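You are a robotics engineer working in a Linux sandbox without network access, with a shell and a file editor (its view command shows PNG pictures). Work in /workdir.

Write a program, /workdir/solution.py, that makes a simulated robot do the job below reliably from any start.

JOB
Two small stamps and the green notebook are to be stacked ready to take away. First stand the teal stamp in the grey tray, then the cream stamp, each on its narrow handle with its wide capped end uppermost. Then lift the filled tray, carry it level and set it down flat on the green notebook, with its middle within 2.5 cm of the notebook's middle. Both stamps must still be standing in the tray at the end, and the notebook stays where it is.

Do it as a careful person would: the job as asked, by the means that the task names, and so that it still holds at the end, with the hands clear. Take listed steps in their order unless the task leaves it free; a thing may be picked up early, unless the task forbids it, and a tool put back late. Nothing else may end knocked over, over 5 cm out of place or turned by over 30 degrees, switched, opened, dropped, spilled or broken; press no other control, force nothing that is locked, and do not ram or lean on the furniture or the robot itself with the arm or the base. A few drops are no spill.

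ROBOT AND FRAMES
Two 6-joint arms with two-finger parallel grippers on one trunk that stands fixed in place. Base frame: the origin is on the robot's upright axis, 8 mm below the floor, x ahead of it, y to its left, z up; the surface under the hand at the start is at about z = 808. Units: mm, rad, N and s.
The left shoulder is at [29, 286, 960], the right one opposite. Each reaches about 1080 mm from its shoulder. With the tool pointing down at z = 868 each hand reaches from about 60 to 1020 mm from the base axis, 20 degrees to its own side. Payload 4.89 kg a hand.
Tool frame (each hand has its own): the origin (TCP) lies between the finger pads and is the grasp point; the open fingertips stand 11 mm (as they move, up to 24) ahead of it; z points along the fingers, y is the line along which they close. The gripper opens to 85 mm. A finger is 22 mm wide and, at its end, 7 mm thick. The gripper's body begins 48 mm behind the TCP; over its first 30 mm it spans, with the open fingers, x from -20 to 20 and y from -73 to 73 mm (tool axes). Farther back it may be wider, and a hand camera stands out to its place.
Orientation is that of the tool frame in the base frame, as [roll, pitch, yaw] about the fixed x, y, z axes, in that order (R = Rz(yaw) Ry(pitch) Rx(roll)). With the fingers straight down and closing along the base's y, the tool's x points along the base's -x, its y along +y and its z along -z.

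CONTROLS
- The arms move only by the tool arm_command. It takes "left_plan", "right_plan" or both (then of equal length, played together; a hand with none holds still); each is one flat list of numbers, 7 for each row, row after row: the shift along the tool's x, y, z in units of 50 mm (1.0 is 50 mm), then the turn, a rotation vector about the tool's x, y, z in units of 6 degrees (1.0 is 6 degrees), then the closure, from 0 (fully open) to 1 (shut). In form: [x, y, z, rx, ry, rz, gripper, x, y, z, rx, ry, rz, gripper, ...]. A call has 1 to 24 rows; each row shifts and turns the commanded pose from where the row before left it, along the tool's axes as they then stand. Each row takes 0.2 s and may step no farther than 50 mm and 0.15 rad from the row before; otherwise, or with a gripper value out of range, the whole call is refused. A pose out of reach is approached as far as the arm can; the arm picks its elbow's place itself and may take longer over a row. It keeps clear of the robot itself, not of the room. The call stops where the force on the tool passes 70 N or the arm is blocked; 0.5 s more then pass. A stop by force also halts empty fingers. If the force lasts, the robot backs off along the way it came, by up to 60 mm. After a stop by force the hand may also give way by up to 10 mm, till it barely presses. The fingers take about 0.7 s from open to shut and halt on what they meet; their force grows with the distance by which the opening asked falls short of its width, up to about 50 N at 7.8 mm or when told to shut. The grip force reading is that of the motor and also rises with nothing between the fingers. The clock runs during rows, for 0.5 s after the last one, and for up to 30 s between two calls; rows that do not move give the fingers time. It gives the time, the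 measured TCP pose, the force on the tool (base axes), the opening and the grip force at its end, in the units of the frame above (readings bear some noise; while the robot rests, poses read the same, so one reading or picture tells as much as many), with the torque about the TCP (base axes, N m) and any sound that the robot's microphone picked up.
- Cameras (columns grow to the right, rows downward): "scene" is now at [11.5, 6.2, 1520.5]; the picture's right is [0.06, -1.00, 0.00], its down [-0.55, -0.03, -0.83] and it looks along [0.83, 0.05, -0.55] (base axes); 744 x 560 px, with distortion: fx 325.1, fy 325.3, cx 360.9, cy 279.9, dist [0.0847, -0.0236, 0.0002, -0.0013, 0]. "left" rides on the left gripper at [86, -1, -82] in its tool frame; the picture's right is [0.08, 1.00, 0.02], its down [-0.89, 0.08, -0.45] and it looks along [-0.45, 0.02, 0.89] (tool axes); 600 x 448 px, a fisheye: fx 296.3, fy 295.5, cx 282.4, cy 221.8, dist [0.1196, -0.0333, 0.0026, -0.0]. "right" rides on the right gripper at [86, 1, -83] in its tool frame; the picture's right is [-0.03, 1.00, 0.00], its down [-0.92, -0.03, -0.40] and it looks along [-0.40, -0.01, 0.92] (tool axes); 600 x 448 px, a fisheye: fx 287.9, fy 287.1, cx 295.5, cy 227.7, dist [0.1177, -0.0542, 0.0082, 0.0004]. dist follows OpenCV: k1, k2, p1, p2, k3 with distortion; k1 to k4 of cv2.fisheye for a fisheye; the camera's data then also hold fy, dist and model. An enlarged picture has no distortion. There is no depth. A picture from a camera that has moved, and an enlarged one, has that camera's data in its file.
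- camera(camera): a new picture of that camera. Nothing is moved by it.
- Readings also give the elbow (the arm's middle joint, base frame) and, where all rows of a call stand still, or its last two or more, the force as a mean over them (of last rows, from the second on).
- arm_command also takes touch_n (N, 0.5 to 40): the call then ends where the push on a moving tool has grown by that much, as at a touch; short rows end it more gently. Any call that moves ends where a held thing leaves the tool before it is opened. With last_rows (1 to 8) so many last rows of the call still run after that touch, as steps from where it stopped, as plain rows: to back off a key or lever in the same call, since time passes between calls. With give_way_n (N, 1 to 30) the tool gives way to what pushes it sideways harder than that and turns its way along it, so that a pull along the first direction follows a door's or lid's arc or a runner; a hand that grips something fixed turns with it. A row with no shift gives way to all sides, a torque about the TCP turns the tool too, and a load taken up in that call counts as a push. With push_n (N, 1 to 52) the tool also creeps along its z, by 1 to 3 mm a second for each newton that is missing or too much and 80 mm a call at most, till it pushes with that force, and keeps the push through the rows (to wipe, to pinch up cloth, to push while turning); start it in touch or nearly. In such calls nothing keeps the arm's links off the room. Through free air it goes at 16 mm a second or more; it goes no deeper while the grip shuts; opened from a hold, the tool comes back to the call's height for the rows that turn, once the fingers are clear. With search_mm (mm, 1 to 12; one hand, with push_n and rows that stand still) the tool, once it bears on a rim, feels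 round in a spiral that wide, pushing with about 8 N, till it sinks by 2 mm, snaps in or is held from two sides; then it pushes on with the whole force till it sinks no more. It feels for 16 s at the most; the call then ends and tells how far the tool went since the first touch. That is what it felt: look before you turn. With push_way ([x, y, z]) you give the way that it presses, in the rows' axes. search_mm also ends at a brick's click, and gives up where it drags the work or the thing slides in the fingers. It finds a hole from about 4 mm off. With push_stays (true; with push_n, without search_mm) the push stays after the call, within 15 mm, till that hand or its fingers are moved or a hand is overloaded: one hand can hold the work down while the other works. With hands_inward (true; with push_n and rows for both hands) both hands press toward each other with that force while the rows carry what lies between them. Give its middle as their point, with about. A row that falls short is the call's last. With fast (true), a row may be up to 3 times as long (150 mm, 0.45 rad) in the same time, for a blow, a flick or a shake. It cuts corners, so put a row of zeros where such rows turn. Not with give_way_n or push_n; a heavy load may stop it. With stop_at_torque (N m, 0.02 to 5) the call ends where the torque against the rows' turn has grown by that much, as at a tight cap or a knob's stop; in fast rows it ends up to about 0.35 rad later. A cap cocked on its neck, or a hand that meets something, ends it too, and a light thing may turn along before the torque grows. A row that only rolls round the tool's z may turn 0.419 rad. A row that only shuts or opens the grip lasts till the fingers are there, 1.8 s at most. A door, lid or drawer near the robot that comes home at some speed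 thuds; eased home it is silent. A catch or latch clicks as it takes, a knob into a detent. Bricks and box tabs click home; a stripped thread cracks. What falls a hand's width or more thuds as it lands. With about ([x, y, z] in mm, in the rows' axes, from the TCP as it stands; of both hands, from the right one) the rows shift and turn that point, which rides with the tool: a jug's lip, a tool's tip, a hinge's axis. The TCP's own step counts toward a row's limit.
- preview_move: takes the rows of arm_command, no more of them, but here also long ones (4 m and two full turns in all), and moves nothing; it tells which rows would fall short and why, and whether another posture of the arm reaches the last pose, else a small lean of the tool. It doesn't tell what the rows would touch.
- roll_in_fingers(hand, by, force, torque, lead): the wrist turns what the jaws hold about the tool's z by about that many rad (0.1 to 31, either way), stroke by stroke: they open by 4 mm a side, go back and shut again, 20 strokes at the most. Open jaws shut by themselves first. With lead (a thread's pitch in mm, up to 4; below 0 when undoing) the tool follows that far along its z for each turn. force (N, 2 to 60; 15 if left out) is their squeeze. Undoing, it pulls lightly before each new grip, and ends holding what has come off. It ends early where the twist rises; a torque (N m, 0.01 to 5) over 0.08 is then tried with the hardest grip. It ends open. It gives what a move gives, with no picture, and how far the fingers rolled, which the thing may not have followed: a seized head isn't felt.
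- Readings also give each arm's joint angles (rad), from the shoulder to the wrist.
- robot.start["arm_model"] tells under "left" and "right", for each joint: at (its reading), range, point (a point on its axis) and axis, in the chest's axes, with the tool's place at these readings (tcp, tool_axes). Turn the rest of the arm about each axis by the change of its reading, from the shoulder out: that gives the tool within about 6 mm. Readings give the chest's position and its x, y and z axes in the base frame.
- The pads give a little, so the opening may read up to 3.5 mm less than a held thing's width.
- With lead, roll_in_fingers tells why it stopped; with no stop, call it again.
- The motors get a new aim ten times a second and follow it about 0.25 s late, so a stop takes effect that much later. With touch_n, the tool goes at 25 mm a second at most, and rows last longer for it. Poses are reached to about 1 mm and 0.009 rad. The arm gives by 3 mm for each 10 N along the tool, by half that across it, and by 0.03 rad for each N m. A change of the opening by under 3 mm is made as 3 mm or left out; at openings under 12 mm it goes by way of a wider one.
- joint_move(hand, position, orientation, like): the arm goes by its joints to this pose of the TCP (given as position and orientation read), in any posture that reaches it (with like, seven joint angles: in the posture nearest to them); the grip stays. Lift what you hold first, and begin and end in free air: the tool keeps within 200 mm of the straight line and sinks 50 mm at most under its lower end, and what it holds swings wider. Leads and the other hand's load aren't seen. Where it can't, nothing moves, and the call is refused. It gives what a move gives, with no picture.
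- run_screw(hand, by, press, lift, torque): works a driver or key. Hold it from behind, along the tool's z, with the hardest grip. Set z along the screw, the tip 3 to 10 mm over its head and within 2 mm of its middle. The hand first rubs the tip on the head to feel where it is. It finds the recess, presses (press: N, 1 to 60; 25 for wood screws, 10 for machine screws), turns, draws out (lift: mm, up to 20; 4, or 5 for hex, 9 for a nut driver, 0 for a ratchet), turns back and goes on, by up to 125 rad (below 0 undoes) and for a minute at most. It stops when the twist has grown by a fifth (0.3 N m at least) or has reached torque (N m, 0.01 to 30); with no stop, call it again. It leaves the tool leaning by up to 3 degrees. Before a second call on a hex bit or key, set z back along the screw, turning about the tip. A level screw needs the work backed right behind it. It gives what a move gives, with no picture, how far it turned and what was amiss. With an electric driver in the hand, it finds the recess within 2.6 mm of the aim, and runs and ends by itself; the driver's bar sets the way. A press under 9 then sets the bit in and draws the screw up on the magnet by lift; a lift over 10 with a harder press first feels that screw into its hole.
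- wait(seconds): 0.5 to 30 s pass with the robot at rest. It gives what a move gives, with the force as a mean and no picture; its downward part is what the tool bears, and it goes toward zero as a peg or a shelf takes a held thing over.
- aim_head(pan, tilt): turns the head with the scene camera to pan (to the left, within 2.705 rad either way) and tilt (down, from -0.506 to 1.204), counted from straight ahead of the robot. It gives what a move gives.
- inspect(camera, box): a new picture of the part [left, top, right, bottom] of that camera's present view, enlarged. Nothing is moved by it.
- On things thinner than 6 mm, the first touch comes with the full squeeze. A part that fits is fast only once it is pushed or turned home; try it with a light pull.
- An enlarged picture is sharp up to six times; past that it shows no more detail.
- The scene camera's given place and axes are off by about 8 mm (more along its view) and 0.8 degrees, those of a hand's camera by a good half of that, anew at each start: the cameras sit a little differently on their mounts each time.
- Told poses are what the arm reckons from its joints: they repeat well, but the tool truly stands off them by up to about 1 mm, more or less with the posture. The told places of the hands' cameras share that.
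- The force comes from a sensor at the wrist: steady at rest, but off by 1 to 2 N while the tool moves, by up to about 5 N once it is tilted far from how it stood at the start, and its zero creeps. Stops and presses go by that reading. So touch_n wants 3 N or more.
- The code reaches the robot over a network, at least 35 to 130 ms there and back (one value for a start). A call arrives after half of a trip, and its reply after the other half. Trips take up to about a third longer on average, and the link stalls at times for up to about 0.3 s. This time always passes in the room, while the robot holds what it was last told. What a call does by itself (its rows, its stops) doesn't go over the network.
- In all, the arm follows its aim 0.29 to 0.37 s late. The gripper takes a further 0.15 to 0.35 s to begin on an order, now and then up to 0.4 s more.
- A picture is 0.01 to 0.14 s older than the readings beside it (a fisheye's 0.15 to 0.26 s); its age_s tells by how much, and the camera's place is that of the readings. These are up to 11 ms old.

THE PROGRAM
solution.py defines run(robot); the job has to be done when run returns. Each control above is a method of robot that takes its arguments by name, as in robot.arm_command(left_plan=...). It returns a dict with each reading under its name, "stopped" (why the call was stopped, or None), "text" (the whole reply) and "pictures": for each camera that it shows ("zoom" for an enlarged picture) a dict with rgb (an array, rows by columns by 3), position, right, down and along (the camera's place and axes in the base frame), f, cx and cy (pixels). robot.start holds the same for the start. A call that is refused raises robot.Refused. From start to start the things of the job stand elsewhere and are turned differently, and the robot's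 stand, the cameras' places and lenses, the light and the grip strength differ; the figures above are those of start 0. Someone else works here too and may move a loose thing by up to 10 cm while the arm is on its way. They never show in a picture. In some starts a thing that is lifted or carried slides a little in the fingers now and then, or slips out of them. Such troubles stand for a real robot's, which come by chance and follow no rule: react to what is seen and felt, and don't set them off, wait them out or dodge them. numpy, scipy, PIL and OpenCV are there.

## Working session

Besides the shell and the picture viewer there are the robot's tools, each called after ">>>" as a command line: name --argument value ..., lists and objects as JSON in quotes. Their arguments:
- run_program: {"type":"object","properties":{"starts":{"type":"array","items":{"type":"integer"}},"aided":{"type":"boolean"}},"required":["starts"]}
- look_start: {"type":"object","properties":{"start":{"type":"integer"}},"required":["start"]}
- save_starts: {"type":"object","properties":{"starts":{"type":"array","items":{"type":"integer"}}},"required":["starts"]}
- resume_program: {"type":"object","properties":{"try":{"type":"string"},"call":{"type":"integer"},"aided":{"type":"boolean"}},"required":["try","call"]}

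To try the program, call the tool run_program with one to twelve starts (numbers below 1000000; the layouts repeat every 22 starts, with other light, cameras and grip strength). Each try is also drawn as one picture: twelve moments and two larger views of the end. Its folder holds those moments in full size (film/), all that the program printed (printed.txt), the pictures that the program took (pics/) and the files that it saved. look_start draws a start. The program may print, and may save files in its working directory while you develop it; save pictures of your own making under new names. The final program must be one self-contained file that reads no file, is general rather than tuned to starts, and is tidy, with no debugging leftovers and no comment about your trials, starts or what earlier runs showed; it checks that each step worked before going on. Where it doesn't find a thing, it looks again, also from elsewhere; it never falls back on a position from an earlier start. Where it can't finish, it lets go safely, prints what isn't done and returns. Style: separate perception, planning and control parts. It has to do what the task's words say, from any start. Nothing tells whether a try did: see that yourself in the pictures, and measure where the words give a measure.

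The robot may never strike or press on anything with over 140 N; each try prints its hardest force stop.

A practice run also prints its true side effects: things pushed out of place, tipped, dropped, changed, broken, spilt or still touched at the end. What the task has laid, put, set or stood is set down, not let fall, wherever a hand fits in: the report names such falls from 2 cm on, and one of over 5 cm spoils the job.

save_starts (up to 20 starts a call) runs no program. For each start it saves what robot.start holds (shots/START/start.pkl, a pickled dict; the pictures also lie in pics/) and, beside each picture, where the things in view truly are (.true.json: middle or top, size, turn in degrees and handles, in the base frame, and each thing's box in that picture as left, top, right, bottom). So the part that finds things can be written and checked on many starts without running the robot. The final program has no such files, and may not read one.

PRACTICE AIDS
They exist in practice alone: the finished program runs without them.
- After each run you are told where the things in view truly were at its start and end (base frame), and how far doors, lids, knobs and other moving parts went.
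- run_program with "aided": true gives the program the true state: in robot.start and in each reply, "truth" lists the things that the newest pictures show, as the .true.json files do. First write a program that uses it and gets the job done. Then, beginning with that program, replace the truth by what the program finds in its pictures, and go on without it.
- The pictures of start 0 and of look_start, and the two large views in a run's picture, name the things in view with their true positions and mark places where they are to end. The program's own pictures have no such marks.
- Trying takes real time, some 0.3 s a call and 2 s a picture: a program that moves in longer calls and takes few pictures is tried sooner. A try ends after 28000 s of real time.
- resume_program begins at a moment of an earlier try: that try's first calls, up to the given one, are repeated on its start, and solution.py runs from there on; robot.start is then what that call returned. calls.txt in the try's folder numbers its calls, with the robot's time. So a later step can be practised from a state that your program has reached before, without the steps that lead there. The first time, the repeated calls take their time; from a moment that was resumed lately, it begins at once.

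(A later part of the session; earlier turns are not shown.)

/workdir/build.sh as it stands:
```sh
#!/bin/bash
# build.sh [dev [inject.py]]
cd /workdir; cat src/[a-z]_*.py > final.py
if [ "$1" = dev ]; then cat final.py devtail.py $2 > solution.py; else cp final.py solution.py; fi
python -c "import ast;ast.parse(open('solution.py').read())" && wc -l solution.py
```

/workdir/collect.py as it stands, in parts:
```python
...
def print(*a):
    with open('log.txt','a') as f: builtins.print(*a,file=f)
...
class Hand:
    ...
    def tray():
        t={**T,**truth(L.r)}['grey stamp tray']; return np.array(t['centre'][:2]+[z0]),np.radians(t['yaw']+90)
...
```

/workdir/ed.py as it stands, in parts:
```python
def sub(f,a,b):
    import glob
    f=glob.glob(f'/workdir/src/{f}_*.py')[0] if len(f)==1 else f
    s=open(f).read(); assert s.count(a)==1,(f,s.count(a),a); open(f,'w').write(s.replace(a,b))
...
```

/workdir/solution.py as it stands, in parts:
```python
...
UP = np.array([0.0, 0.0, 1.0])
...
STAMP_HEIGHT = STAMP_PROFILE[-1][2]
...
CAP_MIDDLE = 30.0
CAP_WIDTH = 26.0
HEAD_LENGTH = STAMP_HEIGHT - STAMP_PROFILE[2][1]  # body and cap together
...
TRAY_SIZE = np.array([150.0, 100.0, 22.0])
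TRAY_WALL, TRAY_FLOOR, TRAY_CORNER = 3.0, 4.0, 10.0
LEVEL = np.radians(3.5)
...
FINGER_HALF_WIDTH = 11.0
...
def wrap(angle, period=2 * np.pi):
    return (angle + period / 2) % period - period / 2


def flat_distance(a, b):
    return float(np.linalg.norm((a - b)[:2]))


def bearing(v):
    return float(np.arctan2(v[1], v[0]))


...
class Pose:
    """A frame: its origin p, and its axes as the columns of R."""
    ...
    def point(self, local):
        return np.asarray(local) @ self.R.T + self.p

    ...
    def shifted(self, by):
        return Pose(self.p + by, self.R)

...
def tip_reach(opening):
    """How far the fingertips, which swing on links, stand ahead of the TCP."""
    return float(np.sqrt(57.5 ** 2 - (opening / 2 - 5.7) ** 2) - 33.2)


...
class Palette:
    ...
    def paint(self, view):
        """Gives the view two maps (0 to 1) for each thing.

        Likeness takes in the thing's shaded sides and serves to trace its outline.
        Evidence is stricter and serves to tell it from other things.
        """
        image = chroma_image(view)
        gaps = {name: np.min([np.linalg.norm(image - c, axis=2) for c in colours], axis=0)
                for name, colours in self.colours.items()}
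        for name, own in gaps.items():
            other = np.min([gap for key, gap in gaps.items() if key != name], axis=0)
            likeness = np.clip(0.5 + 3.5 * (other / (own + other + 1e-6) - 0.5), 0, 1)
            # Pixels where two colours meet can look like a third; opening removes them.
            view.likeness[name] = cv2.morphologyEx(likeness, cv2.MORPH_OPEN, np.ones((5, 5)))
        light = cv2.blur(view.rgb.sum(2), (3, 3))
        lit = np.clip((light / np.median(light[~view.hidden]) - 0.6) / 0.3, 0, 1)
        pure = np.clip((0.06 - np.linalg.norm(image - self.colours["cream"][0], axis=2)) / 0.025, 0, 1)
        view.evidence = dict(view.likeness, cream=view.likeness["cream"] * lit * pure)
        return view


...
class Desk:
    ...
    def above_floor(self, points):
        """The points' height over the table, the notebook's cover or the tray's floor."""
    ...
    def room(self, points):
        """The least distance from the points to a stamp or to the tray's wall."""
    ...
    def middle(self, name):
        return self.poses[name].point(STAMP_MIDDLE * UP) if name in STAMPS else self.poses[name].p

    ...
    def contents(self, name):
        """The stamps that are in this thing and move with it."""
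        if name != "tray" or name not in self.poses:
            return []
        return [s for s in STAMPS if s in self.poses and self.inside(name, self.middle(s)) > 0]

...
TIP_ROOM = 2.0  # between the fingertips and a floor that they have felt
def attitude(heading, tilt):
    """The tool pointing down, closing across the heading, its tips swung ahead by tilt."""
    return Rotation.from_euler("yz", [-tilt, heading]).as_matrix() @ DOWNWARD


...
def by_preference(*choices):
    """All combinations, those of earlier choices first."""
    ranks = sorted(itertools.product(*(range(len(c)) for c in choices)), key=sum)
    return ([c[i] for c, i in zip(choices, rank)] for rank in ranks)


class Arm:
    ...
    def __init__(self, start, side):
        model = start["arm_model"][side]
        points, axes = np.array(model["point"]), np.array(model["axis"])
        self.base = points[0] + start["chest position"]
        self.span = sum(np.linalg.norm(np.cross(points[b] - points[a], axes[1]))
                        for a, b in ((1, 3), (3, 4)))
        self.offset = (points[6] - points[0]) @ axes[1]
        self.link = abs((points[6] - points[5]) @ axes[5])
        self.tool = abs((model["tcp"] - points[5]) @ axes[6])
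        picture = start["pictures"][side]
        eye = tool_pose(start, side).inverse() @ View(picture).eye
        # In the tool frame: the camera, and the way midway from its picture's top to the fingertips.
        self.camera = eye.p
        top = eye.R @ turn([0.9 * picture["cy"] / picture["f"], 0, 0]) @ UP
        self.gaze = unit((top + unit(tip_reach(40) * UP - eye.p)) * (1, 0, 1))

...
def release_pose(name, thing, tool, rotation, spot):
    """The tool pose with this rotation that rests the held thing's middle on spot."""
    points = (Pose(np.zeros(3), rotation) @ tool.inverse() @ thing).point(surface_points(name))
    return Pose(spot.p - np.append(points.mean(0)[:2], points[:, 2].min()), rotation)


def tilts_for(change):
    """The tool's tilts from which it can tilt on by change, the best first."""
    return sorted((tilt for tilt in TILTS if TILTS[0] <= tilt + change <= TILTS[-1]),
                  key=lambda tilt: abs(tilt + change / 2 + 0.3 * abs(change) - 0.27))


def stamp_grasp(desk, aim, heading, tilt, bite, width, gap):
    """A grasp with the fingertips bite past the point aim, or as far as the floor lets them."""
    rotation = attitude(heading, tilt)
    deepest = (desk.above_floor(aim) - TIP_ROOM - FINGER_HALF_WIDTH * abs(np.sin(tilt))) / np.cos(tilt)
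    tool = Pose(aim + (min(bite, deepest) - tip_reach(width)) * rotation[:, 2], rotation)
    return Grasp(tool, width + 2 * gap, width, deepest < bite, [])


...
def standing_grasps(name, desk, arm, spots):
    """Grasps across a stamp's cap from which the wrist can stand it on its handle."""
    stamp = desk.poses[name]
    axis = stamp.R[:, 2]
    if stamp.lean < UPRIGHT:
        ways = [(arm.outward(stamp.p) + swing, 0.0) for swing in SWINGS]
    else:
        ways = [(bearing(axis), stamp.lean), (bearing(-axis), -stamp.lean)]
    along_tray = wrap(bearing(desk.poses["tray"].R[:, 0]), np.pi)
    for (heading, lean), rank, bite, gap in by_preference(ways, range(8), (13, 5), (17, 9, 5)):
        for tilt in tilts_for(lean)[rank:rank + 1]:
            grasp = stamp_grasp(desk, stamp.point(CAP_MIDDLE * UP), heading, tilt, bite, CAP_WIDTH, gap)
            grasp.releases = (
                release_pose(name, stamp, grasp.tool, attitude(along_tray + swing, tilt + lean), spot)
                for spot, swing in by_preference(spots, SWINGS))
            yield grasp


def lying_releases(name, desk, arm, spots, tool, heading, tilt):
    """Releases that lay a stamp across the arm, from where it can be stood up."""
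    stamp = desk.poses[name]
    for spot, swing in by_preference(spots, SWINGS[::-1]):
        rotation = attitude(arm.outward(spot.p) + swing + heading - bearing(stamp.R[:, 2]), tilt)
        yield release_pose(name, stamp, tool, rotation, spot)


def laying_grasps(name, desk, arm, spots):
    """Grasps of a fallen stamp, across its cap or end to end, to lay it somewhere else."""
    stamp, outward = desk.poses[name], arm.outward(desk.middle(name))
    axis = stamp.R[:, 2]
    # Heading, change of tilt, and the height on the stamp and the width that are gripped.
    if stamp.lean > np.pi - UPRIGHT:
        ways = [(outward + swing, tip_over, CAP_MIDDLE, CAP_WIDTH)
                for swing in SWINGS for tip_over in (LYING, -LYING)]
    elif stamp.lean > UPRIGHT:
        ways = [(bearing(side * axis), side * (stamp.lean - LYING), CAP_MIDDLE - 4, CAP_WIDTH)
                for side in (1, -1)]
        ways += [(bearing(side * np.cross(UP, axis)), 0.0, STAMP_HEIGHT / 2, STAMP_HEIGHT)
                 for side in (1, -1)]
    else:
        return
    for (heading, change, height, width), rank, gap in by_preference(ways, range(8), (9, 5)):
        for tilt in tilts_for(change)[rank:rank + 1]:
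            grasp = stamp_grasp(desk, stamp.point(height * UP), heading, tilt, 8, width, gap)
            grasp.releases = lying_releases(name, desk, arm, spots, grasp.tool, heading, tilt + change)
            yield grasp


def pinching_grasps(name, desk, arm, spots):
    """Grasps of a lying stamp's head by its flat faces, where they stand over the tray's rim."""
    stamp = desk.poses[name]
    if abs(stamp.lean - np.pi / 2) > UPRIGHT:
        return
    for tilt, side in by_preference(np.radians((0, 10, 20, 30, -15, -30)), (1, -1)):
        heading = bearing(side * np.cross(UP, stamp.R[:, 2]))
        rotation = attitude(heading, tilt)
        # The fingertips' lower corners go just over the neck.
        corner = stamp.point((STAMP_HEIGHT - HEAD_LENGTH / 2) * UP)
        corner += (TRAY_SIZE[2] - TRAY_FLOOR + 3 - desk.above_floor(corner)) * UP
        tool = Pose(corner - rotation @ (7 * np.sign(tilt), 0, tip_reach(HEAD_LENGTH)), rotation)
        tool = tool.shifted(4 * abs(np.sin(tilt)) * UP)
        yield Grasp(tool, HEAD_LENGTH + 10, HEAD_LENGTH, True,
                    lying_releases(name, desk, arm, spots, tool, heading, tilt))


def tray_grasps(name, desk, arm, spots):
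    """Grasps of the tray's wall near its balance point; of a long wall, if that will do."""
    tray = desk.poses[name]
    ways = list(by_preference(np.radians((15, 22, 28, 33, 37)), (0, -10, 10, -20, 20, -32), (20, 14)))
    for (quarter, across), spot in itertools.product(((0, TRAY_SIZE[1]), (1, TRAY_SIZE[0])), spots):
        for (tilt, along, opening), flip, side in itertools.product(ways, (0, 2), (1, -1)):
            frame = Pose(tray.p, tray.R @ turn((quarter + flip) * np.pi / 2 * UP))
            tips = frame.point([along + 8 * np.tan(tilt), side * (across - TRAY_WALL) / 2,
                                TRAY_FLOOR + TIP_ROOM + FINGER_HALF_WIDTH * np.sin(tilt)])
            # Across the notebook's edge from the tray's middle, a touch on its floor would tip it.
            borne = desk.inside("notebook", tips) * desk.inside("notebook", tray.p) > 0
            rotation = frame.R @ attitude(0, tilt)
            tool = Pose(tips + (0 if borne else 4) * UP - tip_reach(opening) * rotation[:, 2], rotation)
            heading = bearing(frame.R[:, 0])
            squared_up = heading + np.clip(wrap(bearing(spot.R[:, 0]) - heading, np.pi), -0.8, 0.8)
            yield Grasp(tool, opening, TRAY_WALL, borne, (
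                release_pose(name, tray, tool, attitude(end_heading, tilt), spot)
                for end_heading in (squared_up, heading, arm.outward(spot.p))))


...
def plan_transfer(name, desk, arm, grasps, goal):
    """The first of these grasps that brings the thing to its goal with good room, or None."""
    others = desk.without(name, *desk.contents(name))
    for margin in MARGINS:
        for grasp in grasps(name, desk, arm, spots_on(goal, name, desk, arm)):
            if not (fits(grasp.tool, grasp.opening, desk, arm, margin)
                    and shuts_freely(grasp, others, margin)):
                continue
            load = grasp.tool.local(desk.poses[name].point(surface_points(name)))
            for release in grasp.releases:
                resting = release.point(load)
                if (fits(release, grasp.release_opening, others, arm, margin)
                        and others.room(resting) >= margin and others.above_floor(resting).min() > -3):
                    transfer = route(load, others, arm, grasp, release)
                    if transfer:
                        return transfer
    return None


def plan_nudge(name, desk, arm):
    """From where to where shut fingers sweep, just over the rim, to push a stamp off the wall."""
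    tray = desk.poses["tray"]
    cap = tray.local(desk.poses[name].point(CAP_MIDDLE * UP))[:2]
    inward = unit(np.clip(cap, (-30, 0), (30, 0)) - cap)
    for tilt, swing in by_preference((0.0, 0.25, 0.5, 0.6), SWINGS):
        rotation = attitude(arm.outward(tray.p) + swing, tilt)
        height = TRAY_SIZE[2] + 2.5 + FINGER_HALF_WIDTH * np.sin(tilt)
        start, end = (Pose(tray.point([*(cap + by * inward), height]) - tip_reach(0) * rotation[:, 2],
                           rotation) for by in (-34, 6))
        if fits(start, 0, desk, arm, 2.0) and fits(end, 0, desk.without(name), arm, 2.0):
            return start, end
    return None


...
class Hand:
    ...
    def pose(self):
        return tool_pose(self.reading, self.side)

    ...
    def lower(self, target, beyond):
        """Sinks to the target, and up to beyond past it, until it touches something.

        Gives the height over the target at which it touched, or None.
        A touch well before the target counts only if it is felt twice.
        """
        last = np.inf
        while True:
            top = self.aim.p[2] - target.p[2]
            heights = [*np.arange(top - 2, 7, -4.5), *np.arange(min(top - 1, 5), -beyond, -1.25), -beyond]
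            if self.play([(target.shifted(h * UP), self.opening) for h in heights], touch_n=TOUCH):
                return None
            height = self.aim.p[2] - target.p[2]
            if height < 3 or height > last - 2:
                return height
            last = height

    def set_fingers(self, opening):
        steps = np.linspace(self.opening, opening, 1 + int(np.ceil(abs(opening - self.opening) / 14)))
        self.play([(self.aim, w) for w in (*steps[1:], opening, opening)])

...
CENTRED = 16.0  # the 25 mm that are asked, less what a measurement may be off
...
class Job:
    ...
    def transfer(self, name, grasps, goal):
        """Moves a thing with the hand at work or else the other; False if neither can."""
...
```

```bash
cd /workdir && cat src/i_job.py
```

```text
# ======================================================================
# The job
# ======================================================================

STEPS = {"teal": "stand the teal stamp in the tray",
         "cream": "stand the cream stamp in the tray",
         "tray": "set the filled tray on the notebook"}
ROUGH_DESK_HEIGHT = 800.0  # only to aim the first views, which then measure it
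CENTRED = 16.0  # the 25 mm that are asked, less what a measurement may be off
PICK_TOLERANCE, PLACE_TOLERANCE = 7.0, 16.0  # how far a thing may seem to have moved
MAX_ROUNDS = 20


class Job:
    def __init__(self, robot):
        self.hand, self.spare = Hand(robot, "left"), Hand(robot, "right")
        self.desk = Desk(ROUGH_DESK_HEIGHT)
        self.scouts = {}
        self.done = []

    @property
    def scout(self):
        return self.scouts[self.hand]

    @property
    def remaining(self):
        return [name for name in STEPS if name not in self.done]

    def carry_out(self):
        self.take_up_work()
        for _ in range(MAX_ROUNDS):
            if not self.remaining:
                return
            name = self.remaining[0]
            try:
                finished = self.work_on(name)
            except Setback as setback:
                print(f"Trying again to {STEPS[name]}: {setback}.")
                self.hand.withdraw()
                finished = False
            self.review(self.done + [name] if finished else self.done)

    def take_up_work(self):
        self.spare.move(self.spare.arm.parked(), TRAVEL)
        if self.hand not in self.scouts:
            self.scouts[self.hand] = Scout(self.hand, self.desk)
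        for name in ("notebook", "tray", *STAMPS):
            if name not in self.desk.poses:
                self.scout.locate(name)

    def review(self, steps):
        """Looks these steps over. One that doesn't hold is to do again, as are later ones."""
        views = self.scout.locate("tray")
        for name in self.desk.contents("tray"):
            if self.scout.spot(name, views, self.desk.middle("tray"), 90, FREE) < SURE_SCORE:
                self.scout.locate(name)
        if "tray" in steps:
            self.scout.locate("notebook")
        self.done = list(itertools.takewhile(self.holds, steps))

    def holds(self, name):
        pose = self.desk.poses[name]
        if name == "tray":
            return pose.lean < LEVEL and flat_distance(pose.p, self.desk.middle("notebook")) < CENTRED
        return pose.lean < UPRIGHT and name in self.desk.contents("tray")

    def work_on(self, name):
        """Does the step and gives True, or only clears the way for it and gives False."""
        if name == "tray":
            self.scout.locate("notebook")
            if self.transfer("tray", tray_grasps, "notebook"):
                return True
            raise Stuck("neither hand can bring the tray to the notebook")
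        if self.desk.tray_may_tip() and self.transfer("tray", tray_grasps, "table"):
            return False
        self.scout.locate(name)
        fallen = [stamp for stamp in self.desk.contents("tray") if not self.holds(stamp)]
        if fallen in ([], [name]) and self.transfer(name, standing_grasps, "tray"):
            return True
        if self.clear_the_way(name, fallen):
            return False
        raise Stuck(f"neither hand can stand the {LABELS[name]} in the tray")

    def clear_the_way(self, name, fallen):
        """Makes one move toward freeing a stamp that can't be stood up from where it lies."""
        for stamp in dict.fromkeys(fallen + self.desk.contents("tray") if fallen else [name]):
            if any(self.transfer(stamp, grasps, "table") for grasps in (standing_grasps, laying_grasps, pinching_grasps)):
                return True
        carried_off = flat_distance(self.desk.middle("tray"), self.desk.homes["tray"].p) > 120
        return ((carried_off and self.transfer("tray", tray_grasps, "table"))
                or any(self.nudge(stamp) for stamp in fallen))

    def transfer(self, name, grasps, goal):
        """Moves a thing with the hand at work or else the other; False if neither can."""
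        plan = plan_transfer(name, self.desk, self.hand.arm, grasps, goal)
        if not plan:
            plan = plan_transfer(name, self.desk, self.spare.arm, grasps, goal)
            if not plan:
                return False
            self.hand, self.spare = self.spare, self.hand
            self.take_up_work()
        self.pick(name, plan.grasp)
        hold = self.hand.aim.inverse() @ self.desk.poses[name]
        try:
            self.hand.move(plan.lifted, LIFT)
            self.hand.move(plan.arrived, CARRY)
            self.desk.move(name, self.hand.aim @ hold)
            self.set_down(plan, goal)
        finally:
            self.desk.move(name, self.hand.aim @ hold)
        self.hand.rise(HOVER)
        return True

    def pick(self, name, grasp):
        hand = self.hand
        hand.move(grasp.tool.shifted(HOVER * UP), TRAVEL, grasp.opening)
        self.scout.confirm(name, PICK_TOLERANCE)
        touched = hand.lower(grasp.tool, 10.0 if grasp.on_floor else 0.0)
        if touched is not None:
            if touched > 5:
                raise Setback("the fingers met something on the way to it")
            hand.rise(TIP_ROOM)
        self.scout.confirm(name, PICK_TOLERANCE)
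        hand.grip(grasp.width)

    def set_down(self, plan, goal):
        """Lowers the load by touch and lets go. If its place is amiss, takes the load back."""
        hand = self.hand
        try:
            if goal != "table":
                self.scout.confirm(goal, PLACE_TOLERANCE)
            touched = hand.lower(plan.release, 18.0)
            if touched is None or not -8 < touched < 15:
                raise Setback("its place was not felt where it was seen")
        except Setback:
            if hand.held_width:
                hand.rise(max(plan.arrived.p[2] - hand.aim.p[2], 8), LIFT)
                hand.move(plan.lifted.shifted((hand.aim.p - plan.arrived.p) * UP), CARRY)
            raise
        hand.release(plan.grasp.release_opening)

    def nudge(self, name):
        """Pushes a stamp out of a corner of the tray; False if that can't be done."""
        sweep = plan_nudge(name, self.desk, self.hand.arm)
        if sweep:
            start, end = sweep
            self.hand.move(start.shifted(HOVER * UP), TRAVEL, 0.0)
            if self.hand.lower(start, 0.0) is not None:
                raise Setback("the fingers met something on the way to it")
            self.hand.move(end, NUDGE)
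            self.hand.rise(HOVER)
        return bool(sweep)

    def clear_hands(self):
        self.hand.withdraw()
        self.hand.move(self.hand.arm.parked(), TRAVEL, FULL_OPENING)


def run(robot):
    job = Job(robot)
    try:
        job.carry_out()
    except (Stuck, Setback, robot.Refused) as reason:
        print(f"Stopping: {reason}.")
    finally:
        with contextlib.suppress(Setback, robot.Refused):
            job.clear_hands()
    for name in job.remaining:
        print(f"Not done: {STEPS[name]}.")
```

```bash
cd /workdir && cat ed.py && python - <<'EOF'
from ed import *
sub('g', '''        return
    for tilt, side in by_preference(np.radians((0, 10, 20, 30, -15, -30)), (1, -1)):
        heading = bearing(side * np.cross(UP, stamp.R[:, 2]))
        rotation = attitude(heading, tilt)
        # The fingertips' lower corners go just over the neck.
        corner = stamp.point((STAMP_HEIGHT - HEAD_LENGTH / 2) * UP)
        corner += (TRAY_SIZE[2] - TRAY_FLOOR + 3 - desk.above_floor(corner)) * UP
        tool = Pose(corner - rotation @ (7 * np.sign(tilt), 0, tip_reach(HEAD_LENGTH)), rotation)
        tool = tool.shifted(4 * abs(np.sin(tilt)) * UP)
''', '''        return
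    head = stamp.point((STAMP_HEIGHT - HEAD_LENGTH / 2) * UP)
    over_rim = head + (TRAY_SIZE[2] - TRAY_FLOOR + 3 - desk.above_floor(head)) * UP
    inset = 4.0  # from the fingertips' lowest corners to where the pads meet the head
    for tilt, side in by_preference(np.radians((0, 10, 20, 30, -15, -30)), (1, -1)):
        heading = bearing(side * np.cross(UP, stamp.R[:, 2]))
        rotation = attitude(heading, tilt)
        pads = ((FINGER_HALF_WIDTH - inset) * np.sign(tilt), 0, tip_reach(HEAD_LENGTH))
        tool = Pose(over_rim + inset * abs(np.sin(tilt)) * UP - rotation @ pads, rotation)
''')
sub('i', '''        for stamp in dict.fromkeys(fallen + self.desk.contents("tray") if fallen else [name]):
            if any(self.transfer(stamp, grasps, "table") for grasps in (standing_grasps, laying_grasps, pinching_grasps)):
                return True
''', '''        for stamp in dict.fromkeys(fallen + self.desk.contents("tray") if fallen else [name]):
            for grasps in (standing_grasps, laying_grasps, pinching_grasps):
                if self.transfer(stamp, grasps, "table"):
                    return True
''')
EOF
./build.sh && awk 'length>100 {print FILENAME": "FNR": "length}' solution.py; python -m pyflakes solution.py 2>&1 | head; python -m pycodestyle --max-line-length=105 solution.py 2>&1 | head -20
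python - <<'EOF'
import ast,re,collections
src=open('/workdir/solution.py').read()
t=ast.parse(src)
names=set()
for n in ast.walk(t):
    if isinstance(n,(ast.FunctionDef,ast.ClassDef)): names.add(n.name)
for n in t.body:
    if isinstance(n,ast.Assign):
        for x in ast.walk(n.targets[0]):
            if isinstance(x,ast.Name): names.add(x.id)
    if isinstance(n,(ast.Import,ast.ImportFrom)):
        for a in n.names: names.add(a.asname or a.name)
for k in sorted(names):
    if len(re.findall(r'\b'+k+r'\b',src))<2: print('unused',k)
EOF
```

```text
def sub(f,a,b):
    import glob
    f=glob.glob(f'/workdir/src/{f}_*.py')[0] if len(f)==1 else f
    s=open(f).read(); assert s.count(a)==1,(f,s.count(a),a); open(f,'w').write(s.replace(a,b))
def cut(f,a,b,new):
    import glob
    f=glob.glob(f'/workdir/src/{f}_*.py')[0]
    s=open(f).read(); i=s.index(a); j=s.index(b,i+1) if b else len(s); open(f,'w').write(s[:i]+new+s[j:])
1304 solution.py
solution.py: 266: 103
solution.py: 644: 101
solution.py: 728: 103
solution.py: 760: 104
solution.py: 762: 102
solution.py: 793: 103
solution.py: 817: 102
solution.py: 826: 104
solution.py: 875: 103
solution.py: 890: 102
solution.py: 998: 106
solution.py: 1007: 102
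solution.py: 1198: 102
python3.13: No module named pyflakes
python3.13: No module named pycodestyle
unused __matmul__
unused run
```

```bash
cd /workdir && python - <<'EOF'
from ed import *
sub('c','''        pure = np.clip((0.06 - np.linalg.norm(image - self.colours["cream"][0], axis=2)) / 0.025, 0, 1)
''','''        off_cream = np.linalg.norm(image - self.colours["cream"][0], axis=2)
        pure = np.clip((0.06 - off_cream) / 0.025, 0, 1)
''')
sub('g','''        # In the tool frame: the camera, and the way midway from its picture's top to the fingertips.
''','''        # In the tool frame: the camera, and its gaze midway between picture's top and fingertips.
''')
sub('g','''    deepest = (desk.above_floor(aim) - TIP_ROOM - FINGER_HALF_WIDTH * abs(np.sin(tilt))) / np.cos(tilt)
''','''    lowest = TIP_ROOM + FINGER_HALF_WIDTH * abs(np.sin(tilt))
    deepest = (desk.above_floor(aim) - lowest) / np.cos(tilt)
''')
sub('g','''    along_tray = wrap(bearing(desk.poses["tray"].R[:, 0]), np.pi)
    for (heading, lean), rank, bite, gap in by_preference(ways, range(8), (13, 5), (17, 9, 5)):
        for tilt in tilts_for(lean)[rank:rank + 1]:
            grasp = stamp_grasp(desk, stamp.point(CAP_MIDDLE * UP), heading, tilt, bite, CAP_WIDTH, gap)
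            grasp.releases = (
                release_pose(name, stamp, grasp.tool, attitude(along_tray + swing, tilt + lean), spot)
''','''    cap = stamp.point(CAP_MIDDLE * UP)
    tray_yaw = wrap(bearing(desk.poses["tray"].R[:, 0]), np.pi)
    for (heading, lean), rank, bite, gap in by_preference(ways, range(8), (13, 5), (17, 9, 5)):
        for tilt in tilts_for(lean)[rank:rank + 1]:
            grasp = stamp_grasp(desk, cap, heading, tilt, bite, CAP_WIDTH, gap)
            grasp.releases = (
                release_pose(name, stamp, grasp.tool, attitude(tray_yaw + swing, tilt + lean), spot)
''')
sub('g','''            grasp.releases = lying_releases(name, desk, arm, spots, grasp.tool, heading, tilt + change)
''','''            grasp.releases = lying_releases(name, desk, arm, spots, grasp.tool,
                                            heading, tilt + change)
''')
sub('g','''    ways = list(by_preference(np.radians((15, 22, 28, 33, 37)), (0, -10, 10, -20, 20, -32), (20, 14)))
''','''    tilts = np.radians((15, 22, 28, 33, 37))
    ways = list(by_preference(tilts, (0, -10, 10, -20, 20, -32), (20, 14)))
''')
sub('g','''            rotation = frame.R @ attitude(0, tilt)
            tool = Pose(tips + (0 if borne else 4) * UP - tip_reach(opening) * rotation[:, 2], rotation)
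''','''            if not borne:
                tips += 4 * UP
            rotation = frame.R @ attitude(0, tilt)
            tool = Pose(tips - tip_reach(opening) * rotation[:, 2], rotation)
''')
sub('g','''                        and others.room(resting) >= margin and others.above_floor(resting).min() > -3):
''','''                        and others.room(resting) >= margin
                        and others.above_floor(resting).min() > -3):
''')
sub('g','''        start, end = (Pose(tray.point([*(cap + by * inward), height]) - tip_reach(0) * rotation[:, 2],
                           rotation) for by in (-34, 6))
''','''        tips = (tray.point([*(cap + by * inward), height]) for by in (-34, 6))
        start, end = (Pose(point - tip_reach(0) * rotation[:, 2], rotation) for point in tips)
''')
sub('h','''            heights = [*np.arange(top - 2, 7, -4.5), *np.arange(min(top - 1, 5), -beyond, -1.25), -beyond]
''','''            heights = [*np.arange(top - 2, 7, -4.5),
                       *np.arange(min(top - 1, 5), -beyond, -1.25), -beyond]
''')
sub('h','''        steps = np.linspace(self.opening, opening, 1 + int(np.ceil(abs(opening - self.opening) / 14)))
''','''        rows = int(np.ceil(abs(opening - self.opening) / 14))
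        steps = np.linspace(self.opening, opening, 1 + rows)
''')
sub('i','''            return pose.lean < LEVEL and flat_distance(pose.p, self.desk.middle("notebook")) < CENTRED
''','''            off_middle = flat_distance(pose.p, self.desk.middle("notebook"))
            return pose.lean < LEVEL and off_middle < CENTRED
''')
EOF
./build.sh && awk 'length>100 {print FILENAME": "FNR": "length}' solution.py; grep -n -B3 "^# =====" solution.py | head -60; cp -r src src_bak2; md5sum solution.py
```

```text
1315 solution.py
14-from scipy.optimize import least_squares
15-from scipy.spatial.transform import Rotation
16-
17:# ======================================================================
18-# Geometry: poses, and the shapes of the things and of the gripper
19:# ======================================================================
--
160-    return box_points((-corner, corner), 12.0)
161-
162-
163:# ======================================================================
164-# Perception: pictures, colours, calibration, finding and fitting things
165:# ======================================================================
--
589-        return tray.lean > LEVEL or (self.inside("notebook", tray.p) > 0 and overhang > 25)
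590-
591-
592:# ======================================================================
593-# Planning: reach, viewpoints, grasps and the ways between them
594:# ======================================================================
--
902-    return None
903-
904-
905:# ======================================================================
906-# Control: moving a hand, and taking its camera about
907:# ======================================================================
--
1142-            raise Setback(f"the {LABELS[name]} was no longer in its place")
1143-
1144-
1145:# ======================================================================
1146-# The job
1147:# ======================================================================
007852245e8375c4ea09382c33bae226  solution.py
```

>>> run_program --starts '[110,111,112,113,114,115,116,117,118,119,120]'

```text
start 110: the program ran to its end; ended at 137 s after 80 calls; force stops 0; side effects: none; picture: runs/018_start110/film.png
truly, at the start (base frame, mm): teal stamp middle [664.0, -119.0, 824.0], turned -97.0 degrees; grey stamp tray top [677.0, 102.0, 812.0], turned -110.0 degrees; cream stamp middle [637.0, -223.0, 824.0], turned -94.0 degrees; grey stamp tray middle [677.0, 102.0, 819.0], turned -110.0 degrees; green notebook middle [939.0, 26.0, 814.0], turned -147.0 degrees; cream stamp cap middle [637.0, -223.0, 838.0], turned -94.0 degrees; teal stamp cap middle [664.0, -119.0, 838.0], turned -97.0 degrees; violet ink pad lid middle [777.0, -536.0, 820.0], turned to -0.0 degrees (shut 0.0, open 178.0); violet ink pad middle [776.0, -537.0, 813.0], turned -142.0 degrees; stamped sheet middle [855.0, -316.0, 808.0], its own corners [[770.0, -199.0, 810.0], [741.0, -410.0, 808.0], [944.0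, -435.0, 811.0], [968.0, -222.0, 808.0]], 100% lying open
truly, at the end (base frame, mm): teal stamp middle [968.0, 6.0, 841.0], turned -85.0 degrees; grey stamp tray top [937.0, 25.0, 825.0], turned -110.0 degrees; cream stamp middle [900.0, 31.0, 841.0], turned -75.0 degrees; grey stamp tray middle [937.0, 25.0, 832.0], turned -110.0 degrees; green notebook middle [939.0, 26.0, 814.0], turned -147.0 degrees
truly, parts that move: violet ink pad lid turns from 0 (shut) to 178 (open) degrees: -0 at the start, -0 to -0 on the way, -0 at the end; red ink pad lid turns from 0 (shut) to 178 (open) degrees: -0 at the start, -0 to -0 on the way, -0 at the end

start 111: the program ran to its end; ended at 147 s after 81 calls; force stops 0; side effects: none; picture: runs/018_start111/film.png
truly, at the start (base frame, mm): teal stamp middle [599.0, -83.0, 822.0], turned -85.0 degrees; grey stamp tray top [802.0, 132.0, 810.0], turned -82.0 degrees; cream stamp middle [600.0, -174.0, 822.0], turned -116.0 degrees; grey stamp tray middle [802.0, 132.0, 817.0], turned -82.0 degrees; green notebook middle [1005.0, 39.0, 813.0], turned -105.0 degrees; stamped sheet middle [792.0, -273.0, 807.0], its own corners [[709.0, -155.0, 809.0], [676.0, -365.0, 807.0], [879.0, -395.0, 810.0], [907.0, -182.0, 807.0]], 100% lying open; cream stamp cap middle [600.0, -174.0, 836.0], turned -116.0 degrees; violet ink pad lid middle [745.0, -531.0, 818.0], turned to -0.0 degrees (shut 0.0, open 178.0); violet ink pad middle [744.0, -532.0, 812.0], turned -149.0 degrees; pink stamp middle [848.0, -521.0, 826.0], turned -66.0 degrees; pink stamp cap middle [848.0, -521.0, 812.0], turned -66.0 degrees; teal stamp cap middle [599.0, -83.0, 836.0], turned -85.0 degrees
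truly, at the end (base frame, mm): teal stamp middle [1034.0, 23.0, 839.0], turned -67.0 degrees; grey stamp tray top [1003.0, 38.0, 823.0], turned -104.0 degrees; cream stamp middle [966.0, 39.0, 839.0], turned -92.0 degrees; grey stamp tray middle [1003.0, 38.0, 830.0], turned -104.0 degrees; green notebook middle [1005.0, 39.0, 813.0], turned -105.0 degrees
truly, parts that move: violet ink pad lid turns from 0 (shut) to 178 (open) degrees: -0 at the start, -0 to -0 on the way, -0 at the end; red ink pad lid turns from 0 (shut) to 178 (open) degrees: -0 at the start, -0 to -0 on the way, -0 at the end

start 112: the program ran to its end; ended at 149 s after 80 calls; force stops 0; side effects: none; picture: runs/018_start112/film.png
truly, at the start (base frame, mm): teal stamp middle [624.0, -47.0, 810.0], turned -102.0 degrees; grey stamp tray top [532.0, 245.0, 798.0], turned -81.0 degrees; cream stamp middle [628.0, -125.0, 810.0], turned -74.0 degrees; grey stamp tray middle [532.0, 245.0, 805.0], turned -81.0 degrees; green notebook middle [909.0, 36.0, 801.0], turned 112.0 degrees; cream stamp cap middle [628.0, -125.0, 824.0], turned -74.0 degrees; teal stamp cap middle [624.0, -47.0, 824.0], turned -102.0 degrees; stamped sheet middle [846.0, -191.0, 795.0], its own corners [[742.0, -91.0, 797.0], [750.0, -303.0, 794.0], [954.0, -293.0, 798.0], [941.0, -79.0, 794.0]], 100% lying open; violet ink pad lid middle [876.0, -387.0, 806.0], turned to -0.0 degrees (shut 0.0, open 178.0); violet ink pad middle [876.0, -388.0, 799.0], turned -99.0 degrees; pink stamp middle [937.0, -433.0, 813.0], turned -26.0 degrees; blank white sheet middle [776.0, 479.0, 795.0], its own corners [[689.0, 573.0, 797.0], [716.0, 365.0, 798.0], [863.0, 384.0, 794.0], [835.0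, 592.0, 794.0]], 100% lying open; pink stamp cap middle [937.0, -433.0, 799.0], turned -26.0 degrees
truly, at the end (base frame, mm): teal stamp middle [943.0, 44.0, 827.0], turned -51.0 degrees; grey stamp tray top [907.0, 38.0, 811.0], turned -68.0 degrees; cream stamp middle [876.0, 17.0, 827.0], turned -18.0 degrees; grey stamp tray middle [907.0, 38.0, 818.0], turned -68.0 degrees; green notebook middle [909.0, 36.0, 801.0], turned 112.0 degrees
truly, parts that move: violet ink pad lid turns from 0 (shut) to 178 (open) degrees: -0 at the start, -0 to -0 on the way, -0 at the end; red ink pad lid turns from 0 (shut) to 178 (open) degrees: -0 at the start, -0 to -0 on the way, -0 at the end

start 113: the program ran to its end; ended at 147 s after 80 calls; force stops 0; side effects: none; picture: runs/018_start113/film.png
truly, at the start (base frame, mm): teal stamp middle [666.0, -43.0, 817.0], turned -83.0 degrees; grey stamp tray top [731.0, 171.0, 805.0], turned -70.0 degrees; cream stamp middle [683.0, -154.0, 817.0], turned -94.0 degrees; grey stamp tray middle [731.0, 171.0, 812.0], turned -70.0 degrees; green notebook middle [1050.0, 72.0, 807.0], turned -21.0 degrees; cream stamp cap middle [683.0, -154.0, 831.0], turned -94.0 degrees; teal stamp cap middle [666.0, -43.0, 831.0], turned -83.0 degrees; stamped sheet middle [886.0, -214.0, 801.0], its own corners [[787.0, -109.0, 803.0], [785.0, -321.0, 801.0], [990.0, -321.0, 804.0], [987.0, -106.0, 801.0]], 100% lying open; violet ink pad lid middle [858.0, -462.0, 813.0], turned to -0.0 degrees (shut 0.0, open 178.0); violet ink pad middle [858.0, -463.0, 806.0], turned -106.0 degrees
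truly, at the end (base frame, mm): teal stamp middle [1090.0, 75.0, 834.0], turned -37.0 degrees; grey stamp tray top [1055.0, 71.0, 818.0], turned -70.0 degrees; cream stamp middle [1023.0, 50.0, 834.0], turned -41.0 degrees; grey stamp tray middle [1055.0, 71.0, 825.0], turned -70.0 degrees; green notebook middle [1050.0, 72.0, 807.0], turned -21.0 degrees
truly, parts that move: violet ink pad lid turns from 0 (shut) to 178 (open) degrees: -0 at the start, -0 to -0 on the way, -0 at the end; red ink pad lid turns from 0 (shut) to 178 (open) degrees: -0 at the start, -0 to -0 on the way, -0 at the end

start 114: the program ran to its end; ended at 143 s after 79 calls; force stops 0; side effects: none; picture: runs/018_start114/film.png
truly, at the start (base frame, mm): teal stamp middle [649.0, -6.0, 813.0], turned -84.0 degrees; grey stamp tray top [650.0, 100.0, 801.0], turned -95.0 degrees; cream stamp middle [673.0, -121.0, 813.0], turned -70.0 degrees; grey stamp tray middle [650.0, 100.0, 808.0], turned -95.0 degrees; green notebook middle [893.0, 89.0, 803.0], turned -13.0 degrees; cream stamp cap middle [673.0, -121.0, 827.0], turned -70.0 degrees; teal stamp cap middle [649.0, -6.0, 827.0], turned -84.0 degrees; blank white sheet middle [799.0, 510.0, 797.0], its own corners [[708.0, 602.0, 800.0], [743.0, 395.0, 801.0], [889.0, 419.0, 797.0], [854.0, 626.0, 797.0]], 100% lying open
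truly, at the end (base frame, mm): teal stamp middle [928.0, 108.0, 830.0], turned -18.0 degrees; grey stamp tray top [896.0, 90.0, 814.0], turned -49.0 degrees; cream stamp middle [874.0, 62.0, 830.0], turned 3.0 degrees; grey stamp tray middle [896.0, 90.0, 821.0], turned -49.0 degrees; green notebook middle [893.0, 89.0, 803.0], turned -13.0 degrees
truly, parts that move: violet ink pad lid turns from 0 (shut) to 178 (open) degrees: -0 at the start, -0 to -0 on the way, -0 at the end

start 115: the program ran to its end; ended at 139 s after 81 calls; force stops 0; side effects: none; picture: runs/018_start115/film.png
truly, at the start (base frame, mm): teal stamp middle [685.0, 4.0, 819.0], turned -106.0 degrees; grey stamp tray top [752.0, 225.0, 807.0], turned -99.0 degrees; cream stamp middle [682.0, -107.0, 819.0], turned -84.0 degrees; grey stamp tray middle [752.0, 225.0, 814.0], turned -99.0 degrees; green notebook middle [843.0, 65.0, 809.0], turned -73.0 degrees; cream stamp cap middle [682.0, -107.0, 833.0], turned -84.0 degrees; teal stamp cap middle [685.0, 4.0, 833.0], turned -106.0 degrees
truly, at the end (base frame, mm): teal stamp middle [880.0, 64.0, 836.0], turned -65.0 degrees; grey stamp tray top [844.0, 62.0, 820.0], turned -73.0 degrees; cream stamp middle [810.0, 43.0, 836.0], turned -36.0 degrees; grey stamp tray middle [844.0, 62.0, 827.0], turned -73.0 degrees; green notebook middle [843.0, 65.0, 809.0], turned -73.0 degrees
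truly, parts that move: violet ink pad lid turns from 0 (shut) to 178 (open) degrees: -0 at the start, -0 to -0 on the way, -0 at the end; red ink pad lid turns from 0 (shut) to 178 (open) degrees: -0 at the start, -0 to -0 on the way, -0 at the end

start 116: the program ran to its end; ended at 148 s after 80 calls; force stops 0; side effects: none; picture: runs/018_start116/film.png
truly, at the start (base frame, mm): teal stamp middle [633.0, -18.0, 809.0], turned -92.0 degrees; grey stamp tray top [766.0, 220.0, 797.0], turned -69.0 degrees; cream stamp middle [629.0, -125.0, 809.0], turned -103.0 degrees; grey stamp tray middle [766.0, 220.0, 804.0], turned -69.0 degrees; green notebook middle [987.0, 163.0, 800.0], turned 3.0 degrees; cream stamp cap middle [629.0, -125.0, 823.0], turned -103.0 degrees; teal stamp cap middle [633.0, -18.0, 823.0], turned -92.0 degrees; stamped sheet middle [853.0, -173.0, 794.0], its own corners [[748.0, -74.0, 796.0], [757.0, -286.0, 793.0], [962.0, -274.0, 797.0], [947.0, -60.0, 793.0]], 100% lying open; violet ink pad lid middle [850.0, -342.0, 805.0], turned to -0.0 degrees (shut 0.0, open 178.0)
truly, at the end (base frame, mm): teal stamp middle [1028.0, 173.0, 826.0], turned -44.0 degrees; grey stamp tray top [992.0, 166.0, 810.0], turned -68.0 degrees; cream stamp middle [961.0, 146.0, 826.0], turned -48.0 degrees; grey stamp tray middle [992.0, 166.0, 817.0], turned -68.0 degrees; green notebook middle [987.0, 163.0, 800.0], turned 3.0 degrees
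truly, parts that move: violet ink pad lid turns from 0 (shut) to 178 (open) degrees: -0 at the start, -0 to -0 on the way, -0 at the end; red ink pad lid turns from 0 (shut) to 178 (open) degrees: -0 at the start, -0 to -0 on the way, -0 at the end

start 117: the program ran to its end; ended at 140 s after 78 calls; force stops 0; side effects: none; picture: runs/018_start117/film.png
truly, at the start (base frame, mm): teal stamp middle [689.0, 6.0, 814.0], turned -102.0 degrees; grey stamp tray top [725.0, 222.0, 802.0], turned -80.0 degrees; cream stamp middle [689.0, -97.0, 814.0], turned -94.0 degrees; grey stamp tray middle [725.0, 222.0, 809.0], turned -80.0 degrees; green notebook middle [937.0, 108.0, 804.0], turned 10.0 degrees; cream stamp cap middle [689.0, -97.0, 828.0], turned -94.0 degrees; violet ink pad lid middle [848.0, -360.0, 810.0], turned to -0.0 degrees (shut 0.0, open 178.0); violet ink pad middle [849.0, -361.0, 803.0], turned -75.0 degrees; teal stamp cap middle [689.0, 6.0, 828.0], turned -102.0 degrees; blank white sheet middle [817.0, 514.0, 798.0], its own corners [[727.0, 605.0, 801.0], [762.0, 398.0, 801.0], [908.0, 423.0, 798.0], [872.0, 630.0, 798.0]], 100% lying open; stamped sheet middle [913.0, -153.0, 798.0], its own corners [[805.0, -57.0, 800.0], [821.0, -269.0, 798.0], [1025.0, -251.0, 801.0], [1003.0, -37.0, 798.0]], 100% lying open; red ink pad lid middle [951.0, 553.0, 810.0], turned to -0.0 degrees (shut 0.0, open 178.0); red ink pad middle [952.0, 552.0, 803.0], turned -83.0 degrees
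truly, at the end (base frame, mm): teal stamp middle [964.0, 82.0, 831.0], turned -114.0 degrees; grey stamp tray top [940.0, 109.0, 815.0], turned -126.0 degrees; cream stamp middle [906.0, 124.0, 831.0], turned -100.0 degrees; grey stamp tray middle [940.0, 109.0, 822.0], turned -126.0 degrees; green notebook middle [937.0, 108.0, 804.0], turned 10.0 degrees
truly, parts that move: violet ink pad lid turns from 0 (shut) to 178 (open) degrees: -0 at the start, -0 to -0 on the way, -0 at the end; red ink pad lid turns from 0 (shut) to 178 (open) degrees: -0 at the start, -0 to -0 on the way, -0 at the end

start 118: the program ran to its end; ended at 135 s after 78 calls; force stops 0; side effects: none; picture: runs/018_start118/film.png
truly, at the start (base frame, mm): teal stamp middle [647.0, -80.0, 818.0], turned -74.0 degrees; grey stamp tray top [584.0, 69.0, 806.0], turned -95.0 degrees; cream stamp middle [664.0, -189.0, 818.0], turned -89.0 degrees; grey stamp tray middle [584.0, 69.0, 813.0], turned -95.0 degrees; green notebook middle [787.0, 43.0, 809.0], turned 94.0 degrees; cream stamp cap middle [664.0, -189.0, 832.0], turned -89.0 degrees; teal stamp cap middle [647.0, -80.0, 832.0], turned -74.0 degrees; violet ink pad lid middle [814.0, -493.0, 814.0], turned to -0.0 degrees (shut 0.0, open 178.0); violet ink pad middle [814.0, -494.0, 808.0], turned -96.0 degrees; stamped sheet middle [877.0, -254.0, 803.0], its own corners [[779.0, -147.0, 805.0], [773.0, -360.0, 803.0], [978.0, -363.0, 806.0], [979.0, -148.0, 803.0]], 100% lying open
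truly, at the end (base frame, mm): teal stamp middle [825.0, 43.0, 835.0], turned -40.0 degrees; grey stamp tray top [788.0, 48.0, 819.0], turned -86.0 degrees; cream stamp middle [753.0, 37.0, 835.0], turned -49.0 degrees; grey stamp tray middle [788.0, 48.0, 826.0], turned -86.0 degrees; green notebook middle [787.0, 43.0, 809.0], turned 94.0 degrees
truly, parts that move: violet ink pad lid turns from 0 (shut) to 178 (open) degrees: -0 at the start, -0 to -0 on the way, -0 at the end; red ink pad lid turns from 0 (shut) to 178 (open) degrees: -0 at the start, -0 to -0 on the way, -0 at the end

start 119: the program ran to its end; ended at 152 s after 81 calls; force stops 0; side effects: none; picture: runs/018_start119/film.png
truly, at the start (base frame, mm): teal stamp middle [630.0, -65.0, 817.0], turned -96.0 degrees; grey stamp tray top [636.0, 289.0, 805.0], turned -89.0 degrees; cream stamp middle [638.0, -165.0, 817.0], turned -96.0 degrees; grey stamp tray middle [636.0, 289.0, 812.0], turned -89.0 degrees; green notebook middle [885.0, 22.0, 808.0], turned 135.0 degrees; cream stamp cap middle [638.0, -165.0, 831.0], turned -96.0 degrees; teal stamp cap middle [630.0, -65.0, 831.0], turned -96.0 degrees; stamped sheet middle [832.0, -256.0, 801.0], its own corners [[743.0, -142.0, 803.0], [721.0, -354.0, 801.0], [925.0, -373.0, 805.0], [942.0, -159.0, 801.0]], 100% lying open; violet ink pad lid middle [837.0, -422.0, 813.0], turned to -0.0 degrees (shut 0.0, open 178.0); violet ink pad middle [837.0, -423.0, 806.0], turned -107.0 degrees; blank white sheet middle [858.0, 417.0, 801.0], its own corners [[786.0, 523.0, 804.0], [783.0, 313.0, 805.0], [931.0, 311.0, 801.0], [933.0, 521.0, 801.0]], 100% lying open
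truly, at the end (base frame, mm): teal stamp middle [916.0, 43.0, 834.0], turned -21.0 degrees; grey stamp tray top [884.0, 25.0, 818.0], turned -45.0 degrees; cream stamp middle [864.0, -8.0, 834.0], turned -16.0 degrees; grey stamp tray middle [884.0, 25.0, 825.0], turned -45.0 degrees; green notebook middle [885.0, 22.0, 808.0], turned 135.0 degrees
truly, parts that move: violet ink pad lid turns from 0 (shut) to 178 (open) degrees: -0 at the start, -0 to -0 on the way, -0 at the end; red ink pad lid turns from 0 (shut) to 178 (open) degrees: -0 at the start, -0 to -0 on the way, -0 at the end

start 120: the program ran to its end; ended at 140 s after 80 calls; force stops 0; side effects: none; picture: runs/018_start120/film.png
truly, at the start (base frame, mm): teal stamp middle [656.0, 10.0, 806.0], turned -90.0 degrees; grey stamp tray top [603.0, 240.0, 794.0], turned -100.0 degrees; cream stamp middle [653.0, -92.0, 806.0], turned -95.0 degrees; grey stamp tray middle [603.0, 240.0, 801.0], turned -100.0 degrees; green notebook middle [994.0, 208.0, 797.0], turned 126.0 degrees; cream stamp cap middle [653.0, -92.0, 820.0], turned -95.0 degrees; teal stamp cap middle [656.0, 10.0, 820.0], turned -90.0 degrees; stamped sheet middle [873.0, -166.0, 790.0], its own corners [[774.0, -61.0, 793.0], [772.0, -274.0, 790.0], [976.0, -273.0, 794.0], [973.0, -58.0, 790.0]], 100% lying open; violet ink pad lid middle [814.0, -413.0, 802.0], turned to -0.0 degrees (shut 0.0, open 178.0); violet ink pad middle [815.0, -414.0, 795.0], turned -43.0 degrees
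truly, at the end (base frame, mm): teal stamp middle [1027.0, 225.0, 823.0], turned -31.0 degrees; grey stamp tray top [993.0, 211.0, 807.0], turned -54.0 degrees; cream stamp middle [969.0, 182.0, 823.0], turned -28.0 degrees; grey stamp tray middle [993.0, 211.0, 814.0], turned -54.0 degrees; green notebook middle [994.0, 208.0, 797.0], turned 126.0 degrees
truly, parts that move: violet ink pad lid turns from 0 (shut) to 178 (open) degrees: -0 at the start, -0 to -0 on the way, -0 at the end; red ink pad lid turns from 0 (shut) to 178 (open) degrees: -0 at the start, -0 to -0 on the way, -0 at the end
```

```bash
cd /workdir && for d in runs/018_*; do echo "$d: $(cat $d/printed.txt | tr '\n' '|')"; done
```

```text
runs/018_start110: 
runs/018_start111: 
runs/018_start112: 
runs/018_start113: 
runs/018_start114: 
runs/018_start115: 
runs/018_start116: 
runs/018_start117: 
runs/018_start118: 
runs/018_start119: 
runs/018_start120: 
```

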